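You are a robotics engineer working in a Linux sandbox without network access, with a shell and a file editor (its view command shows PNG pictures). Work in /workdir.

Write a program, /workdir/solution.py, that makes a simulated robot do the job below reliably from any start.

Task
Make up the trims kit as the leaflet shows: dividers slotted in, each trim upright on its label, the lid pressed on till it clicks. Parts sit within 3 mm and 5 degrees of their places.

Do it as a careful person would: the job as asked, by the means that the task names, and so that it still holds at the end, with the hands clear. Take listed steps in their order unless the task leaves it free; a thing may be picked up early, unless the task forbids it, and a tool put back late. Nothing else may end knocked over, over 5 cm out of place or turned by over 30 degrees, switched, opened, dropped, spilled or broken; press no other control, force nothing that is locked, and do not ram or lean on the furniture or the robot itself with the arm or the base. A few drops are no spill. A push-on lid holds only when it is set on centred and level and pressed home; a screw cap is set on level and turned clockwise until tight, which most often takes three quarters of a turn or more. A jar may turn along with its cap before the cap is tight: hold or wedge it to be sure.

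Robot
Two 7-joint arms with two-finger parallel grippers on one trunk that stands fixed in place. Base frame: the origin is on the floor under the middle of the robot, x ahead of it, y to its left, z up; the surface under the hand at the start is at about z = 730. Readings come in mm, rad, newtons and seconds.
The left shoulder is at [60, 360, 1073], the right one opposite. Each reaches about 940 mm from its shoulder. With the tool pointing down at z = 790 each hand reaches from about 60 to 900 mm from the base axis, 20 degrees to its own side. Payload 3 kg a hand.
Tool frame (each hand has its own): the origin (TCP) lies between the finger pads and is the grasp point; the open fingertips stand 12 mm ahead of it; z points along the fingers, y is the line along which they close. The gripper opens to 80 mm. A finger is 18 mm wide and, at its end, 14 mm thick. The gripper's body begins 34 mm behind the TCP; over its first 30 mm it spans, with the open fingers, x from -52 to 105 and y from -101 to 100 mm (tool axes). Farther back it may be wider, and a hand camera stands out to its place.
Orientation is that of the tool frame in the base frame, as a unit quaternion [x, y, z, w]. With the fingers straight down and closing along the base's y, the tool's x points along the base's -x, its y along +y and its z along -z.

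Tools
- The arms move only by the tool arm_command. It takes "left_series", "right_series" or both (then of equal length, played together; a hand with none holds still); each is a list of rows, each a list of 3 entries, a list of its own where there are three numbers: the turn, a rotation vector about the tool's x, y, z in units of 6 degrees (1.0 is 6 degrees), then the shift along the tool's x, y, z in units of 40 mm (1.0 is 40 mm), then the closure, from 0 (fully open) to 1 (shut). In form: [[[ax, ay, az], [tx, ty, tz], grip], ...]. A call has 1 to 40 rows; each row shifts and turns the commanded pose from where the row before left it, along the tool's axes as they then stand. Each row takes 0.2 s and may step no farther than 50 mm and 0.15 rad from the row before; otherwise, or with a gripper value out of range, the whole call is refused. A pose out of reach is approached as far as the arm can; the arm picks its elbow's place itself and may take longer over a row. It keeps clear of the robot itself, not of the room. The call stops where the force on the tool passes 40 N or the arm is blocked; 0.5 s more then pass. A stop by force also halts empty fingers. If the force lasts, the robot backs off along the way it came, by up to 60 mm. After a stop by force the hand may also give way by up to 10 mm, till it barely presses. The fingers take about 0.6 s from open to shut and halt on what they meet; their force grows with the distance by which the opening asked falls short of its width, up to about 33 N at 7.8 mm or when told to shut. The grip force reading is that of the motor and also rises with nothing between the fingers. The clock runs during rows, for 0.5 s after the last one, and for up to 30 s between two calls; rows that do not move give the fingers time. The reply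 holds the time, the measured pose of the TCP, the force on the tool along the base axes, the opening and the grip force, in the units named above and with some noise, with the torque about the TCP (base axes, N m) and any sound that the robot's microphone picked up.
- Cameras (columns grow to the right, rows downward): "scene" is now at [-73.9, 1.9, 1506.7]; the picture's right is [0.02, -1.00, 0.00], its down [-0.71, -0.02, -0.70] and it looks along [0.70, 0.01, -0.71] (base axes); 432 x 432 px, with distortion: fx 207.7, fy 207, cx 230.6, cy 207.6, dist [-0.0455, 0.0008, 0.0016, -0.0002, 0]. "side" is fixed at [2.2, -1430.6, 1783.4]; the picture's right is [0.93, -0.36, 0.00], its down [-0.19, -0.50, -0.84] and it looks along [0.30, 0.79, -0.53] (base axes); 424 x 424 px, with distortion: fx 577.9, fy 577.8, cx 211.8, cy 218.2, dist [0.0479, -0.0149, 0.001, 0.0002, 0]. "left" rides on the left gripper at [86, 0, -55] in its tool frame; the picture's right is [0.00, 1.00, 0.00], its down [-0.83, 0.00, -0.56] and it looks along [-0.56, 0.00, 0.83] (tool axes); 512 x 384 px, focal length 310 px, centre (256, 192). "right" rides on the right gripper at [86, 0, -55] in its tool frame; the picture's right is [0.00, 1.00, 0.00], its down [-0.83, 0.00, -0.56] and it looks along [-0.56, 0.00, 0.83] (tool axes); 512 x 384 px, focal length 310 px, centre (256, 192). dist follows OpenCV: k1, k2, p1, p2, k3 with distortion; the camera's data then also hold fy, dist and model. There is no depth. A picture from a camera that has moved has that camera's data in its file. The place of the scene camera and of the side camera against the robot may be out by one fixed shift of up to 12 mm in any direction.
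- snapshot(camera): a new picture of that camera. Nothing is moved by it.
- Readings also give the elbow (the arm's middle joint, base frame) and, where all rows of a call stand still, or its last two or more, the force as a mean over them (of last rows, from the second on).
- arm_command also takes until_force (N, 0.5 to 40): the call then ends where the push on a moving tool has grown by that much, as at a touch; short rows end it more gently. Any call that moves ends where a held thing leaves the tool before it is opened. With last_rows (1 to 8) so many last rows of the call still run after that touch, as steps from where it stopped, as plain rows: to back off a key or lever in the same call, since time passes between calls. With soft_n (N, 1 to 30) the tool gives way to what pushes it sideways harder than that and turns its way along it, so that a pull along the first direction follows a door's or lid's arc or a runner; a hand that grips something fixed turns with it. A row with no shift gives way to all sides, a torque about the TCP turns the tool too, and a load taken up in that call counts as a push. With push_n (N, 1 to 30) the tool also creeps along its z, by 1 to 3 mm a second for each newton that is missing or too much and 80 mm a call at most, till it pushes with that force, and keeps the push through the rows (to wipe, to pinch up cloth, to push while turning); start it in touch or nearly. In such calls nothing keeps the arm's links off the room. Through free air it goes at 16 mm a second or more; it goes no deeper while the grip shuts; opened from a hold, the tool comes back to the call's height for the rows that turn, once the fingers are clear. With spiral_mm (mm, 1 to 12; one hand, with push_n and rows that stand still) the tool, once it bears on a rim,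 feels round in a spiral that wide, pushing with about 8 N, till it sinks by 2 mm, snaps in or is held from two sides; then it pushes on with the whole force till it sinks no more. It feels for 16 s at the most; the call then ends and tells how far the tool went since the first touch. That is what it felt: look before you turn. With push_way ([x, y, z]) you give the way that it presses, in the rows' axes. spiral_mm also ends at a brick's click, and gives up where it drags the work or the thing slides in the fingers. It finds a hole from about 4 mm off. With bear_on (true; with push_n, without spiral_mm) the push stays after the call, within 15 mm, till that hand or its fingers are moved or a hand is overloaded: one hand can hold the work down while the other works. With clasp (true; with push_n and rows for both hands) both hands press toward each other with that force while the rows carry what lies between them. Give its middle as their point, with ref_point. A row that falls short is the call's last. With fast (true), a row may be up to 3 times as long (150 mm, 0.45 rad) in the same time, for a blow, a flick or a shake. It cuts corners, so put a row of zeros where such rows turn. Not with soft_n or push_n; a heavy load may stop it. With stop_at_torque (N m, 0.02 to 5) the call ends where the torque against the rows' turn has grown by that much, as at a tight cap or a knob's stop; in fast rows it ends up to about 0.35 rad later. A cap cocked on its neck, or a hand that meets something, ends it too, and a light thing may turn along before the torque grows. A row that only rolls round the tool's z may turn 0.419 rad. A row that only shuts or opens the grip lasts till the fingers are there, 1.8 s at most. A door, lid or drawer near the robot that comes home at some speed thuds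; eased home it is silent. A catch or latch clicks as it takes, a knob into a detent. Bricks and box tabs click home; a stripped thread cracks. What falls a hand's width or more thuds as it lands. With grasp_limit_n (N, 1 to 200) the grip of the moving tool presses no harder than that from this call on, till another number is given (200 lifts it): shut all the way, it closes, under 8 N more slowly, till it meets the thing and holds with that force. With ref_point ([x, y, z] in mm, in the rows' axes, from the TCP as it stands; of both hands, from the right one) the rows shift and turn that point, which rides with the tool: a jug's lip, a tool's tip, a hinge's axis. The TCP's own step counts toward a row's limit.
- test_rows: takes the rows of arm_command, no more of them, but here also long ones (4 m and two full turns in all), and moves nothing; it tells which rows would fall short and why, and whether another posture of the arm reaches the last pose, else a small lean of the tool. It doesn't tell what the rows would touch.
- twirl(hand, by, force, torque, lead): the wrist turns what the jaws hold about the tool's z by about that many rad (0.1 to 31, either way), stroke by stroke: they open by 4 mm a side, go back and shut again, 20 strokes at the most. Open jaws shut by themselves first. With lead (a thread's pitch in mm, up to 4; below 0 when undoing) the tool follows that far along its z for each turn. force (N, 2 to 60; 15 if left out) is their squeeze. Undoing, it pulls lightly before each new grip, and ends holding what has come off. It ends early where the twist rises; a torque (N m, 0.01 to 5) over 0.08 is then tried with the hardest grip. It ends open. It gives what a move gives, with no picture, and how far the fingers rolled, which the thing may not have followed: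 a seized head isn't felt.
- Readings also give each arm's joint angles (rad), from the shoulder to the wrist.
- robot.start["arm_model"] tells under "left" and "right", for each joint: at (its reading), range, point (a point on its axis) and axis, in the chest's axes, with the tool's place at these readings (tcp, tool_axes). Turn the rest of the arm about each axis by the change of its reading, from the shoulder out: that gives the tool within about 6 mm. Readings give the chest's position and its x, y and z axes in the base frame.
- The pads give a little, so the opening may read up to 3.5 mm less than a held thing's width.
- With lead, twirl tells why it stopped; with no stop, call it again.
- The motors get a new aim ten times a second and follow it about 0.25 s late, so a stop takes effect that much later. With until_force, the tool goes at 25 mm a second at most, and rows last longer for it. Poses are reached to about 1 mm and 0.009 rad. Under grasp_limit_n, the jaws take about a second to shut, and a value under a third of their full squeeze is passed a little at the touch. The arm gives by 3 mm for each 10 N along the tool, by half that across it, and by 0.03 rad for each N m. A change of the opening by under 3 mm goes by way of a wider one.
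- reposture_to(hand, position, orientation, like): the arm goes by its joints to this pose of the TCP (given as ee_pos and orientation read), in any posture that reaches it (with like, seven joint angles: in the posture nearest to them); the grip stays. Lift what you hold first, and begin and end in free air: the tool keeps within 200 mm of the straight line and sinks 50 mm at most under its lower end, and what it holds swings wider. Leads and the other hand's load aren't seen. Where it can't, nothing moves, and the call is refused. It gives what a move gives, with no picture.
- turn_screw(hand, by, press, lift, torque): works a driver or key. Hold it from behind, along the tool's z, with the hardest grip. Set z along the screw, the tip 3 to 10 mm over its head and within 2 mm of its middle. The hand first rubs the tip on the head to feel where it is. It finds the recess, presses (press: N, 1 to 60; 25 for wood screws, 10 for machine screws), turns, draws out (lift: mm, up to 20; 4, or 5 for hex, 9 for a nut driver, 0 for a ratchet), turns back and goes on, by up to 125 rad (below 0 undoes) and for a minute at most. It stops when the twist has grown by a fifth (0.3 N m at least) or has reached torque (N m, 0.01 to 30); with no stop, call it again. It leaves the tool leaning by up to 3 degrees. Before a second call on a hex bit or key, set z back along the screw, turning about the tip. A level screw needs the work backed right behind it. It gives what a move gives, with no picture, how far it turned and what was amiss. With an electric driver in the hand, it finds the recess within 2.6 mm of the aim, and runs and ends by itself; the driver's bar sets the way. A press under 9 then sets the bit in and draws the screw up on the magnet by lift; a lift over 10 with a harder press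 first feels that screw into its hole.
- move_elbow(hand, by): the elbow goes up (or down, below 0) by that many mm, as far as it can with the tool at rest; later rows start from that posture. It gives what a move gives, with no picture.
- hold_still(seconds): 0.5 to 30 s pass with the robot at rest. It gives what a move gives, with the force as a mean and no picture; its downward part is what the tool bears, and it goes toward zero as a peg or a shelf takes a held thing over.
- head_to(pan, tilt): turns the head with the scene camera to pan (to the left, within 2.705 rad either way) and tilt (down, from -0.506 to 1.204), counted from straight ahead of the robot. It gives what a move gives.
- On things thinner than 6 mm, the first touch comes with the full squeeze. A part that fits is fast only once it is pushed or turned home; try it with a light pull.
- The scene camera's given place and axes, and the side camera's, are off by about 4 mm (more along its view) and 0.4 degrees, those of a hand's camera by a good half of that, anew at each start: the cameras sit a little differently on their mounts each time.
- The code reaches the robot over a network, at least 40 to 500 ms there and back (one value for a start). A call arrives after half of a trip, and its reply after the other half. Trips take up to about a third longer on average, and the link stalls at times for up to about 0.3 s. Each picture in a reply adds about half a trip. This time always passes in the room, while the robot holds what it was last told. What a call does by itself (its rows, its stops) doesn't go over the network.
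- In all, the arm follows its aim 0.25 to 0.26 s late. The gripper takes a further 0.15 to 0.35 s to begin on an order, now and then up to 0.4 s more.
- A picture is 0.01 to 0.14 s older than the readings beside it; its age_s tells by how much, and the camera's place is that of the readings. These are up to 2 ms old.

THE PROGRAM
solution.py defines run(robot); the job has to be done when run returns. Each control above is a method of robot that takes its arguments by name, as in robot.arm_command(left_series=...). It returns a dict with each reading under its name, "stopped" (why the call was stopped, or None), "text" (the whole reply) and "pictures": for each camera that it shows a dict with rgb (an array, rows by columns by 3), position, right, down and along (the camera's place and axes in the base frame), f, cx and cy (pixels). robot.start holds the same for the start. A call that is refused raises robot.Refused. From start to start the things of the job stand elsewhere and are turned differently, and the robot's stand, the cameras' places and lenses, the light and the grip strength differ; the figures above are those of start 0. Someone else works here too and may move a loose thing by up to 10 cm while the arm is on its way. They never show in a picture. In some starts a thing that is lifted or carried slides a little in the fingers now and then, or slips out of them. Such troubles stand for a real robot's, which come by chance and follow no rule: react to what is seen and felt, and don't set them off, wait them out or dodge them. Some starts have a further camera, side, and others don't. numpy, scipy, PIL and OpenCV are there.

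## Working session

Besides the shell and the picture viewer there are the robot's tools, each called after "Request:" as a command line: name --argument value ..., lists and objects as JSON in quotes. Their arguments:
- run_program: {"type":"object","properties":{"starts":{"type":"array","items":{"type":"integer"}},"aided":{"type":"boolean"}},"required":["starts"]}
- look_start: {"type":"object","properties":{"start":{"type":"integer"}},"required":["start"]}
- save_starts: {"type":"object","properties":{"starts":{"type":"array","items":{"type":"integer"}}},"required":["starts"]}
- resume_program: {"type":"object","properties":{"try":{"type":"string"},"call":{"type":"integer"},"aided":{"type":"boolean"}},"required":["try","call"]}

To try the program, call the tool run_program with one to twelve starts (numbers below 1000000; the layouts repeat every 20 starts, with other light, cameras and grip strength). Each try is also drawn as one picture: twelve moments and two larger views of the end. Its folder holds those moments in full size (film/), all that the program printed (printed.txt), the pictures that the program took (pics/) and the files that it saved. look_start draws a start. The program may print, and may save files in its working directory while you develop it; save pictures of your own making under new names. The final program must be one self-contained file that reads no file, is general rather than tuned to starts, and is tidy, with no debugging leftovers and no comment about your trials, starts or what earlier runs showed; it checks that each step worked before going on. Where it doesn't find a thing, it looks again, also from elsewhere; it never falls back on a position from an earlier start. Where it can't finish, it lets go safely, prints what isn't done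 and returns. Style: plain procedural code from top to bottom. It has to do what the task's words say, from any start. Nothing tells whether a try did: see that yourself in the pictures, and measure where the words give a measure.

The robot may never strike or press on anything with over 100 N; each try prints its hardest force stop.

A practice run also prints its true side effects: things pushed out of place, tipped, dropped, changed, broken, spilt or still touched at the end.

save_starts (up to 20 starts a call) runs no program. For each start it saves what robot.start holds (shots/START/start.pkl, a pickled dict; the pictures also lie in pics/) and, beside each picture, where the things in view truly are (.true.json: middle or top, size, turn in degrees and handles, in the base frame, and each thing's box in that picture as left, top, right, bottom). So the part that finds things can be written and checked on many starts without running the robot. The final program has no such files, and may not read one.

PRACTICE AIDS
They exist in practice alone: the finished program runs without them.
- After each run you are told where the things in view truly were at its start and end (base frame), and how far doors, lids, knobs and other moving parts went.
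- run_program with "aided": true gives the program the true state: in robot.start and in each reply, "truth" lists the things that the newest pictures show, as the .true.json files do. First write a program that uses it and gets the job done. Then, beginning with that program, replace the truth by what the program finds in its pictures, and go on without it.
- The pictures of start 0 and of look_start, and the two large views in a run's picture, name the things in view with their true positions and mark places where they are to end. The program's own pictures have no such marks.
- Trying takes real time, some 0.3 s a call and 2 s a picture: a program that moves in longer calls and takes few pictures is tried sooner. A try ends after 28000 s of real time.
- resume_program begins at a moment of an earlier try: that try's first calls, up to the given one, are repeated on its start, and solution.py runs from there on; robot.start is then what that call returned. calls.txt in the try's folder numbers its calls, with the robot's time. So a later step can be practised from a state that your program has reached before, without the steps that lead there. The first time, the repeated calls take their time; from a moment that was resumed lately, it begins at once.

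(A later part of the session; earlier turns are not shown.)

Request:
run_program --starts '[40,41,42,43,44,45,46,47]' --aided true

```text
start 40: the program ran to its end; ended at 731 s after 431 calls; force stops 0; side effects: none; picture: runs/026_start40/film.png
truly, at the start (base frame, mm): trims case middle [682.0, 23.0, 756.0], turned -103.0 degrees; long divider middle [558.0, -305.0, 758.0], turned -90.0 degrees; short divider middle [591.0, -245.0, 758.0], turned -90.0 degrees; short divider middle [621.0, -365.0, 758.0], turned -90.0 degrees; short divider middle [651.0, -245.0, 758.0], turned -90.0 degrees; small white spool middle [692.0, 528.0, 749.0], turned -12.0 degrees; small red spool middle [424.0, 357.0, 749.0], turned 51.0 degrees; small blue spool middle [527.0, 153.0, 749.0], turned -122.0 degrees; needle tube middle [796.0, 424.0, 757.0], turned -8.0 degrees; elastic roll middle [588.0, 302.0, 753.0], turned 144.0 degrees; size label roll middle [611.0, 240.0, 753.0], turned -127.0 degrees; orange button pot middle [457.0, 45.0, 748.0], turned -124.0 degrees; press stud tin middle [465.0, 183.0, 744.0], turned -36.0 degrees; trims case lid middle [751.0, -305.0, 752.0], turned -90.0 degrees; small pink spool middle [578.0, 359.0, 757.0], turned -90.0 degrees; purple button pot middle [653.0, 427.0, 756.0], turned -90.0 degrees
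truly, at the end (base frame, mm): trims case middle [666.0, 14.0, 756.0], turned -102.0 degrees; long divider middle [666.0, 14.0, 756.0], turned -102.0 degrees; short divider middle [679.0, 74.0, 756.0], turned -12.0 degrees; short divider middle [666.0, 14.0, 756.0], turned -12.0 degrees; short divider middle [654.0, -46.0, 756.0], turned -12.0 degrees; small white spool middle [718.0, 97.0, 755.0], turned -44.0 degrees; small red spool middle [705.0, 37.0, 755.0], turned 47.0 degrees; small blue spool middle [692.0, -23.0, 755.0], turned -108.0 degrees; needle tube middle [680.0, -83.0, 755.0], turned -40.0 degrees; elastic roll middle [651.0, 111.0, 751.0], turned 141.0 degrees; size label roll middle [639.0, 52.0, 751.0], turned -138.0 degrees; orange button pot middle [626.0, -9.0, 754.0], turned -97.0 degrees; press stud tin middle [613.0, -69.0, 750.0], turned -23.0 degrees; trims case lid middle [666.0, 14.0, 789.0], turned -102.0 degrees; small pink spool middle [578.0, 359.0, 757.0], turned -90.0 degrees; purple button pot middle [653.0, 427.0, 756.0], turned -90.0 degrees
the fingers did not close on the blue spool; trying again
The kit is made up and the lid has clicked on.

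start 41: the program ran to its end; ended at 1315 s after 739 calls; force stops 0; side effects: none; picture: runs/026_start41/film.png
truly, at the start (base frame, mm): trims case middle [678.0, -40.0, 756.0], turned -90.0 degrees; long divider middle [608.0, -355.0, 758.0], turned -90.0 degrees; short divider middle [641.0, -295.0, 758.0], turned -90.0 degrees; short divider middle [671.0, -415.0, 758.0], turned -90.0 degrees; short divider middle [701.0, -295.0, 758.0], turned -90.0 degrees; small white spool middle [477.0, -11.0, 749.0], turned 143.0 degrees; small red spool middle [900.0, 219.0, 744.0], turned 96.0 degrees; small blue spool middle [455.0, 289.0, 749.0], turned -62.0 degrees; needle tube middle [813.0, -42.0, 749.0], turned 152.0 degrees; elastic roll middle [729.0, 438.0, 745.0], turned -57.0 degrees; size label roll middle [793.0, 96.0, 745.0], turned 112.0 degrees; orange button pot middle [690.0, 195.0, 756.0], turned 93.0 degrees; press stud tin middle [548.0, -106.0, 744.0], turned 76.0 degrees; trims case lid middle [801.0, -355.0, 752.0], turned -90.0 degrees; small pink spool middle [609.0, 284.0, 757.0], turned -87.0 degrees; trims kit parts board middle [733.0, -355.0, 740.0], turned -90.0 degrees
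truly, at the end (base frame, mm): trims case middle [672.0, -49.0, 756.0], turned -92.0 degrees; long divider middle [672.0, -49.0, 756.0], turned -92.0 degrees; short divider middle [670.0, -111.0, 756.0], turned 178.0 degrees; short divider middle [672.0, -50.0, 756.0], turned -2.0 degrees; short divider middle [673.0, 11.0, 756.0], turned -2.0 degrees; small white spool middle [707.0, 41.0, 755.0], turned 168.0 degrees; small red spool middle [705.0, -21.0, 755.0], turned -172.0 degrees; small blue spool middle [705.0, -80.0, 755.0], turned -115.0 degrees; needle tube middle [704.0, -142.0, 755.0], turned 96.0 degrees; elastic roll middle [640.0, 43.0, 751.0], turned -65.0 degrees; size label roll middle [639.0, -18.0, 751.0], turned 90.0 degrees; orange button pot middle [638.0, -80.0, 754.0], turned 101.0 degrees; press stud tin middle [635.0, -140.0, 750.0], turned 23.0 degrees; trims case lid middle [801.0, -355.0, 752.0], turned -90.0 degrees; small pink spool middle [609.0, 284.0, 757.0], turned -87.0 degrees; purple button pot middle [681.0, 355.0, 756.0], turned -87.0 degrees
the long divider caught on the case; trying again
the long divider caught on the case; trying again
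the short divider caught on the case; trying again
the blue spool slipped out of the fingers; trying again
stopped in row 1 (right hand): the held thing left the tool; the commanded pose is now the measured one; trying again
the blue spool is nowhere to be seen; trying again
the blue spool is nowhere to be seen; trying again
the blue spool is nowhere to be seen; trying again
the blue spool is nowhere to be seen; trying again
the fingers did not close on the press stud tin; trying again
the blue spool is nowhere to be seen; trying again
the blue spool is nowhere to be seen; trying again
the blue spool is nowhere to be seen; trying again
the blue spool is nowhere to be seen; trying again
the blue spool is nowhere to be seen; trying again
the blue spool is nowhere to be seen; trying again
Not done: the blue spool is not in place; the lid is not in place

start 42: the program crashed; ended at 1501 s after 821 calls; force stops 0; side effects: none; picture: runs/026_start42/film.png
truly, at the start (base frame, mm): trims case middle [693.0, -205.0, 756.0], turned 22.0 degrees; long divider middle [608.0, -505.0, 758.0], turned -90.0 degrees; short divider middle [641.0, -445.0, 758.0], turned -90.0 degrees; short divider middle [671.0, -565.0, 758.0], turned -90.0 degrees; short divider middle [701.0, -445.0, 758.0], turned -90.0 degrees; small white spool middle [824.0, 95.0, 757.0], turned -92.0 degrees; small red spool middle [568.0, -51.0, 749.0], turned 7.0 degrees; small blue spool middle [866.0, 171.0, 757.0], turned -63.0 degrees; needle tube middle [557.0, 31.0, 741.0], turned -91.0 degrees; elastic roll middle [472.0, 51.0, 745.0], turned 22.0 degrees; size label roll middle [782.0, -4.0, 753.0], turned -179.0 degrees; orange button pot middle [760.0, 190.0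, 756.0], turned 170.0 degrees; press stud tin middle [508.0, -115.0, 744.0], turned 104.0 degrees; trims case lid middle [879.0, -567.0, 752.0], turned -6.0 degrees; trims kit parts board middle [733.0, -505.0, 740.0], turned -90.0 degrees
truly, at the end (base frame, mm): trims case middle [740.0, -186.0, 756.0], turned 7.0 degrees; long divider middle [798.0, -166.0, 767.0], turned -147.0 degrees; short divider middle [808.0, -177.0, 788.0], turned -83.0 degrees; short divider middle [740.0, -186.0, 773.0], turned -83.0 degrees; short divider middle [679.0, -194.0, 756.0], turned -83.0 degrees; small white spool middle [824.0, 95.0, 757.0], turned -92.0 degrees; small red spool middle [568.0, -51.0, 749.0], turned 7.0 degrees; small blue spool middle [866.0, 171.0, 757.0], turned -63.0 degrees; needle tube middle [508.0, -278.0, 749.0], turned 78.0 degrees; elastic roll middle [472.0, 51.0, 745.0], turned 22.0 degrees; size label roll middle [782.0, -4.0, 753.0], turned -179.0 degrees; orange button pot middle [760.0, 190.0, 756.0], turned 170.0 degrees; press stud tin middle [508.0, -115.0, 744.0], turned 104.0 degrees; trims case lid middle [879.0, -567.0, 752.0], turned -6.0 degrees; trims kit leaflet middle [983.0, -190.0, 863.0], turned -90.0 degrees; trims kit parts board middle [733.0, -505.0, 740.0], turned -90.0 degrees
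own; trying again
the case could not be pinned down; trying again
the case could not be pinned down; trying again
the case could not be pinned down; trying again
the case could not be pinned down; trying again
Traceback (most recent call last):
  File "solution.py", line 1421, in run
    left_over = [trim for trim in job.trims if not persist(job, place_trim, trim)]
                                                   ~~~~~~~^^^^^^^^^^^^^^^^^^^^^^^
  File "solution.py", line 1392, in persist
    if step(job, thing):
       ~~~~^^^^^^^^^^^^
  File "solution.py", line 1450, in w
    try: r = fn(*a, **k)
             ~~^^^^^^^^^
  File "solution.py", line 1315, in place_trim
    pick_up(job, trim, trim_grasps)
    ~~~~~~~^^^^^^^^^^^^^^^^^^^^^^^^
  File "solution.py", line 1068, in pick_up
    slide_case(job)
    ~~~~~~~~~~^^^^^
  File "solution.py", line 1450, in w
    try: r = fn(*a, **k)
             ~~^^^^^^^^^
  File "solution.py", line 1037, in slide_case
    plan = hover_over(job, case, rim_grasps)
  File "solution.py", line 898, in hover_over
    find_again(job, nearest_hand(thing), thing)
    ~~~~~~~~~~^^^^^^^^^^^^^^^^^^^^^^^^^^^^^^^^^
  File "solution.py", line 1450, in w
    try: r = fn(*a, **k)
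             ~~^^^^^^^^^
  File "solution.py", line 797, in find_again
    if recognise(job, thing, look_at(job, hand, thing.p, 310, wrist, 33)):
                             ~~~~~~~^^^^^^^^^^^^^^^^^^^^^^^^^^^^^^^^^^^^
  File "solution.py", line 754, in look_at
    travel(job, hand, places[i], turns[i])
    ~~~~~~^^^^^^^^^^^^^^^^^^^^^^^^^^^^^^^^
  File "solution.py", line 1450, in w
    try: r = fn(*a, **k)
             ~~^^^^^^^^^
  File "solution.py", line 673, in travel
    play(job, {hand: up + across + down})
    ~~~~^^^^^^^^^^^^^^^^^^^^^^^^^^^^^^^^^
  File "solution.py", line 111, in play
    job.reply = job.robot.arm_command(**{hand + "_series": rows[first:first + 40] for hand, rows in series.items()}, **options)
                ~~~~~~~~~~~~~~~~~~~~~^^^^^^^^^^^^^^^^^^^^^^^^^^^^^^^^^^^^^^^^^^^^^^^^^^^^^^^^^^^^^^^^^^^^^^^^^^^^^^^^^^^^^^^^^^
  File "solution.py", line 1463, in call
    if r.get('t', 0) > _LIMIT: raise RuntimeError('dev time limit')
                               ^^^^^^^^^^^^^^^^^^^^^^^^^^^^^^^^^^^^
RuntimeError: dev time limit

start 43: the program ran to its end; ended at 764 s after 462 calls; force stops 0; side effects: none; picture: runs/026_start43/film.png
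truly, at the start (base frame, mm): trims case middle [711.0, -88.0, 756.0], turned -174.0 degrees; long divider middle [608.0, -355.0, 758.0], turned -90.0 degrees; short divider middle [641.0, -295.0, 758.0], turned -90.0 degrees; short divider middle [671.0, -415.0, 758.0], turned -90.0 degrees; short divider middle [701.0, -295.0, 758.0], turned -90.0 degrees; small white spool middle [821.0, 293.0, 757.0], turned -7.0 degrees; small red spool middle [440.0, 339.0, 749.0], turned -109.0 degrees; small blue spool middle [804.0, 77.0, 749.0], turned -90.0 degrees; needle tube middle [768.0, 182.0, 757.0], turned 168.0 degrees; elastic roll middle [897.0, 250.0, 745.0], turned -47.0 degrees; size label roll middle [618.0, 461.0, 745.0], turned 63.0 degrees; orange button pot middle [495.0, 172.0, 748.0], turned -166.0 degrees; press stud tin middle [563.0, 94.0, 744.0], turned 115.0 degrees; trims case lid middle [801.0, -355.0, 752.0], turned -90.0 degrees; small pink spool middle [628.0, 309.0, 757.0], turned -90.0 degrees; trims kit parts board middle [733.0, 275.0, 734.0], turned -90.0 degrees
truly, at the end (base frame, mm): trims case middle [678.0, -104.0, 756.0], turned -174.0 degrees; long divider middle [679.0, -105.0, 756.0], turned -174.0 degrees; short divider middle [679.0, -105.0, 756.0], turned -84.0 degrees; short divider middle [740.0, -99.0, 756.0], turned -84.0 degrees; short divider middle [617.0, -112.0, 756.0], turned -84.0 degrees; small white spool middle [777.0, -128.0, 755.0], turned -52.0 degrees; small red spool middle [715.0, -134.0, 755.0], turned -151.0 degrees; small blue spool middle [650.0, -141.0, 755.0], turned -63.0 degrees; needle tube middle [586.0, -149.0, 755.0], turned 91.0 degrees; elastic roll middle [771.0, -59.0, 751.0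], turned -75.0 degrees; size label roll middle [708.0, -66.0, 751.0], turned 60.0 degrees; orange button pot middle [644.0, -74.0, 754.0], turned 148.0 degrees; press stud tin middle [581.0, -81.0, 750.0], turned 85.0 degrees; trims case lid middle [678.0, -104.0, 789.0], turned -174.0 degrees; small pink spool middle [628.0, 309.0, 757.0], turned -90.0 degrees; purple button pot middle [703.0, 377.0, 756.0], turned -90.0 degrees
The kit is made up and the lid has clicked on.

start 44: the program ran to its end; ended at 701 s after 390 calls; force stops 0; side effects: none; picture: runs/026_start44/film.png
truly, at the start (base frame, mm): trims case middle [481.0, -253.0, 756.0], turned 4.0 degrees; long divider middle [558.0, -505.0, 758.0], turned -90.0 degrees; short divider middle [591.0, -445.0, 758.0], turned -90.0 degrees; short divider middle [621.0, -565.0, 758.0], turned -90.0 degrees; short divider middle [651.0, -445.0, 758.0], turned -90.0 degrees; small white spool middle [746.0, 14.0, 757.0], turned -90.0 degrees; small red spool middle [788.0, 18.0, 757.0], turned -179.0 degrees; small blue spool middle [725.0, 188.0, 757.0], turned -105.0 degrees; needle tube middle [653.0, 46.0, 757.0], turned -11.0 degrees; elastic roll middle [493.0, -108.0, 745.0], turned 132.0 degrees; size label roll middle [464.0, 33.0, 745.0], turned -121.0 degrees; orange button pot middle [481.0, 165.0, 748.0], turned 110.0 degrees; press stud tin middle [507.0, 300.0, 744.0], turned 132.0 degrees; trims case lid middle [751.0, -505.0, 752.0], turned -90.0 degrees; small pink spool middle [578.0, 159.0, 757.0], turned -90.0 degrees; purple button pot middle [653.0, 227.0, 756.0], turned -90.0 degrees
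truly, at the end (base frame, mm): trims case middle [479.0, -255.0, 756.0], turned 3.0 degrees; long divider middle [479.0, -255.0, 756.0], turned -177.0 degrees; short divider middle [417.0, -258.0, 756.0], turned -87.0 degrees; short divider middle [539.0, -252.0, 756.0], turned -87.0 degrees; short divider middle [479.0, -255.0, 756.0], turned -87.0 degrees; small white spool middle [385.0, -227.0, 755.0], turned -153.0 degrees; small red spool middle [446.0, -223.0, 755.0], turned 163.0 degrees; small blue spool middle [508.0, -221.0, 755.0], turned 177.0 degrees; needle tube middle [568.0, -218.0, 755.0], turned -59.0 degrees; elastic roll middle [388.0, -294.0, 751.0], turned 99.0 degrees; size label roll middle [449.0, -291.0, 751.0], turned -170.0 degrees; orange button pot middle [511.0, -287.0, 754.0], turned 59.0 degrees; press stud tin middle [571.0, -284.0, 750.0], turned 72.0 degrees; trims case lid middle [479.0, -255.0, 789.0], turned -177.0 degrees; trims kit parts board middle [683.0, -505.0, 740.0], turned -90.0 degrees; purple button pot middle [653.0, 227.0, 756.0], turned -90.0 degrees
The kit is made up and the lid has clicked on.

start 45: the program ran to its end; ended at 1107 s after 626 calls; force stops 6, the hardest at 50 N; side effects: none; picture: runs/026_start45/film.png
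truly, at the start (base frame, mm): trims case middle [727.0, -210.0, 756.0], turned -90.0 degrees; long divider middle [658.0, -505.0, 758.0], turned -90.0 degrees; short divider middle [691.0, -445.0, 758.0], turned -90.0 degrees; short divider middle [721.0, -565.0, 758.0], turned -90.0 degrees; short divider middle [751.0, -445.0, 758.0], turned -90.0 degrees; small white spool middle [869.0, -146.0, 749.0], turned -54.0 degrees; small red spool middle [491.0, 48.0, 749.0], turned 89.0 degrees; small blue spool middle [800.0, 106.0, 757.0], turned -8.0 degrees; needle tube middle [615.0, -217.0, 749.0], turned 122.0 degrees; elastic roll middle [850.0, -210.0, 745.0], turned -42.0 degrees; size label roll middle [587.0, 185.0, 745.0], turned 82.0 degrees; orange button pot middle [661.0, -24.0, 752.0], turned -26.0 degrees; press stud tin middle [675.0, 334.0, 744.0], turned -87.0 degrees; trims case lid middle [851.0, -505.0, 752.0], turned -90.0 degrees; small pink spool middle [678.0, 159.0, 757.0], turned -90.0 degrees; purple button pot middle [753.0, 227.0, 756.0], turned -90.0 degrees
truly, at the end (base frame, mm): trims case middle [721.0, -213.0, 756.0], turned -91.0 degrees; long divider middle [722.0, -213.0, 756.0], turned -91.0 degrees; short divider middle [721.0, -275.0, 756.0], turned 179.0 degrees; short divider middle [723.0, -152.0, 756.0], turned -1.0 degrees; short divider middle [721.0, -214.0, 756.0], turned 179.0 degrees; small white spool middle [756.0, -123.0, 755.0], turned -94.0 degrees; small red spool middle [755.0, -183.0, 755.0], turned 64.0 degrees; small blue spool middle [754.0, -244.0, 755.0], turned -53.0 degrees; elastic roll middle [695.0, -107.0, 753.0], turned -91.0 degrees; size label roll middle [688.0, -183.0, 751.0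], turned 28.0 degrees; orange button pot middle [687.0, -242.0, 754.0], turned -18.0 degrees; press stud tin middle [686.0, -304.0, 750.0], turned -127.0 degrees; trims case lid middle [851.0, -505.0, 752.0], turned -90.0 degrees; trims kit parts board middle [783.0, -505.0, 740.0], turned -90.0 degrees
the blue spool slipped out of the fingers; trying again
the elastic roll slipped out of the fingers; trying again
the elastic roll is nowhere to be seen; trying again
the elastic roll is nowhere to be seen; trying again
the elastic roll is nowhere to be seen; trying again
the elastic roll is nowhere to be seen; trying again
the elastic roll is nowhere to be seen; trying again
stopped in row 10 (left hand): the force on the tool passed its limit at 40 N (the readings are from after the stop); the commanded pose is now the measured one; trying again
stopped in row 2 (left hand): the force on the tool passed its limit at 40 N (the readings are from after the stop); the commanded pose is now the measured one; trying again
stopped in row 2 (left hand): the force on the tool passed its limit at 50 N (the readings are from after the stop); the commanded pose is now the measured one; trying again
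stopped in row 2 (left hand): the force on the tool passed its limit at 40 N (the readings are from after the stop); the commanded pose is now the measured one; trying again
stopped in row 2 (left hand): the force on the tool passed its limit at 42 N (the readings are from after the stop); the commanded pose is now the measured one; trying again
stopped in row 3 (left hand): the force on the tool passed its limit at 47 N (the readings are from after the stop); the commanded pose is now the measured one; trying again
Not done: the elastic roll is not in place; the lid is not in place

start 46: the program ran to its end; ended at 653 s after 387 calls; force stops 0; side effects: none; picture: runs/026_start46/film.png
truly, at the start (base frame, mm): trims case middle [428.0, -88.0, 756.0], turned -10.0 degrees; long divider middle [558.0, -405.0, 758.0], turned -90.0 degrees; short divider middle [591.0, -345.0, 758.0], turned -90.0 degrees; short divider middle [621.0, -465.0, 758.0], turned -90.0 degrees; short divider middle [651.0, -345.0, 758.0], turned -90.0 degrees; small white spool middle [450.0, 228.0, 749.0], turned 79.0 degrees; small red spool middle [601.0, 422.0, 749.0], turned 109.0 degrees; small blue spool middle [421.0, 124.0, 749.0], turned 103.0 degrees; needle tube middle [481.0, 33.0, 749.0], turned 2.0 degrees; elastic roll middle [526.0, 285.0, 750.0], turned -20.0 degrees; size label roll middle [821.0, 195.0, 753.0], turned -67.0 degrees; orange button pot middle [733.0, 375.0, 752.0], turned 86.0 degrees; press stud tin middle [764.0, 104.0, 752.0], turned 135.0 degrees; trims case lid middle [817.0, -437.0, 752.0], turned -20.0 degrees; small pink spool middle [578.0, 259.0, 757.0], turned -90.0 degrees; purple button pot middle [653.0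, 327.0, 756.0], turned -90.0 degrees
truly, at the end (base frame, mm): trims case middle [425.0, -91.0, 756.0], turned -9.0 degrees; long divider middle [425.0, -91.0, 756.0], turned -9.0 degrees; short divider middle [425.0, -91.0, 756.0], turned -99.0 degrees; short divider middle [364.0, -81.0, 756.0], turned -99.0 degrees; short divider middle [485.0, -100.0, 756.0], turned -100.0 degrees; small white spool middle [339.0, -44.0, 755.0], turned 89.0 degrees; small red spool middle [399.0, -53.0, 755.0], turned 88.0 degrees; small blue spool middle [461.0, -64.0, 755.0], turned 43.0 degrees; needle tube middle [521.0, -73.0, 755.0], turned -59.0 degrees; elastic roll middle [329.0, -109.0, 751.0], turned 13.0 degrees; size label roll middle [389.0, -120.0, 751.0], turned -173.0 degrees; orange button pot middle [449.0, -129.0, 754.0], turned 26.0 degrees; press stud tin middle [509.0, -139.0, 750.0], turned 146.0 degrees; trims case lid middle [425.0, -91.0, 789.0], turned -9.0 degrees; purple button pot middle [653.0, 327.0, 756.0], turned -90.0 degrees; trims kit parts board middle [683.0, -405.0, 740.0], turned -90.0 degrees
The kit is made up and the lid has clicked on.

start 47: the program ran to its end; ended at 804 s after 391 calls; force stops 0; side effects: none; picture: runs/026_start47/film.png
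truly, at the start (base frame, mm): trims case middle [643.0, -93.0, 756.0], turned -82.0 degrees; long divider middle [558.0, -405.0, 758.0], turned -90.0 degrees; short divider middle [591.0, -345.0, 758.0], turned -90.0 degrees; short divider middle [621.0, -465.0, 758.0], turned -90.0 degrees; short divider middle [651.0, -345.0, 758.0], turned -90.0 degrees; small white spool middle [564.0, 47.0, 744.0], turned 7.0 degrees; small red spool middle [489.0, 393.0, 749.0], turned -19.0 degrees; small blue spool middle [741.0, 134.0, 757.0], turned -171.0 degrees; needle tube middle [501.0, -94.0, 749.0], turned -67.0 degrees; elastic roll middle [552.0, 182.0, 753.0], turned 102.0 degrees; size label roll middle [444.0, -194.0, 745.0], turned 40.0 degrees; orange button pot middle [431.0, 125.0, 748.0], turned 1.0 degrees; press stud tin middle [623.0, 258.0, 752.0], turned -94.0 degrees; trims case lid middle [751.0, -405.0, 752.0], turned -90.0 degrees; trims kit parts board middle [683.0, -405.0, 740.0], turned -90.0 degrees; small pink spool middle [578.0, 259.0, 757.0], turned -90.0 degrees
truly, at the end (base frame, mm): trims case middle [641.0, -95.0, 756.0], turned -82.0 degrees; long divider middle [642.0, -95.0, 756.0], turned -82.0 degrees; short divider middle [633.0, -35.0, 756.0], turned -172.0 degrees; short divider middle [641.0, -95.0, 756.0], turned 8.0 degrees; short divider middle [650.0, -155.0, 756.0], turned -172.0 degrees; small white spool middle [661.0, 2.0, 755.0], turned -121.0 degrees; small red spool middle [671.0, -59.0, 755.0], turned -16.0 degrees; small blue spool middle [678.0, -119.0, 755.0], turned -153.0 degrees; needle tube middle [687.0, -180.0, 755.0], turned -84.0 degrees; elastic roll middle [596.0, -8.0, 751.0], turned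 55.0 degrees; size label roll middle [604.0, -69.0, 751.0], turned 23.0 degrees; orange button pot middle [612.0, -130.0, 754.0], turned -45.0 degrees; press stud tin middle [620.0, -189.0, 750.0], turned -151.0 degrees; trims case lid middle [641.0, -95.0, 789.0], turned -82.0 degrees; purple button pot middle [653.0, 327.0, 756.0], turned -90.0 degrees; trims kit parts board middle [683.0, -405.0, 740.0], turned -90.0 degrees
The kit is made up and the lid has clicked on.
```

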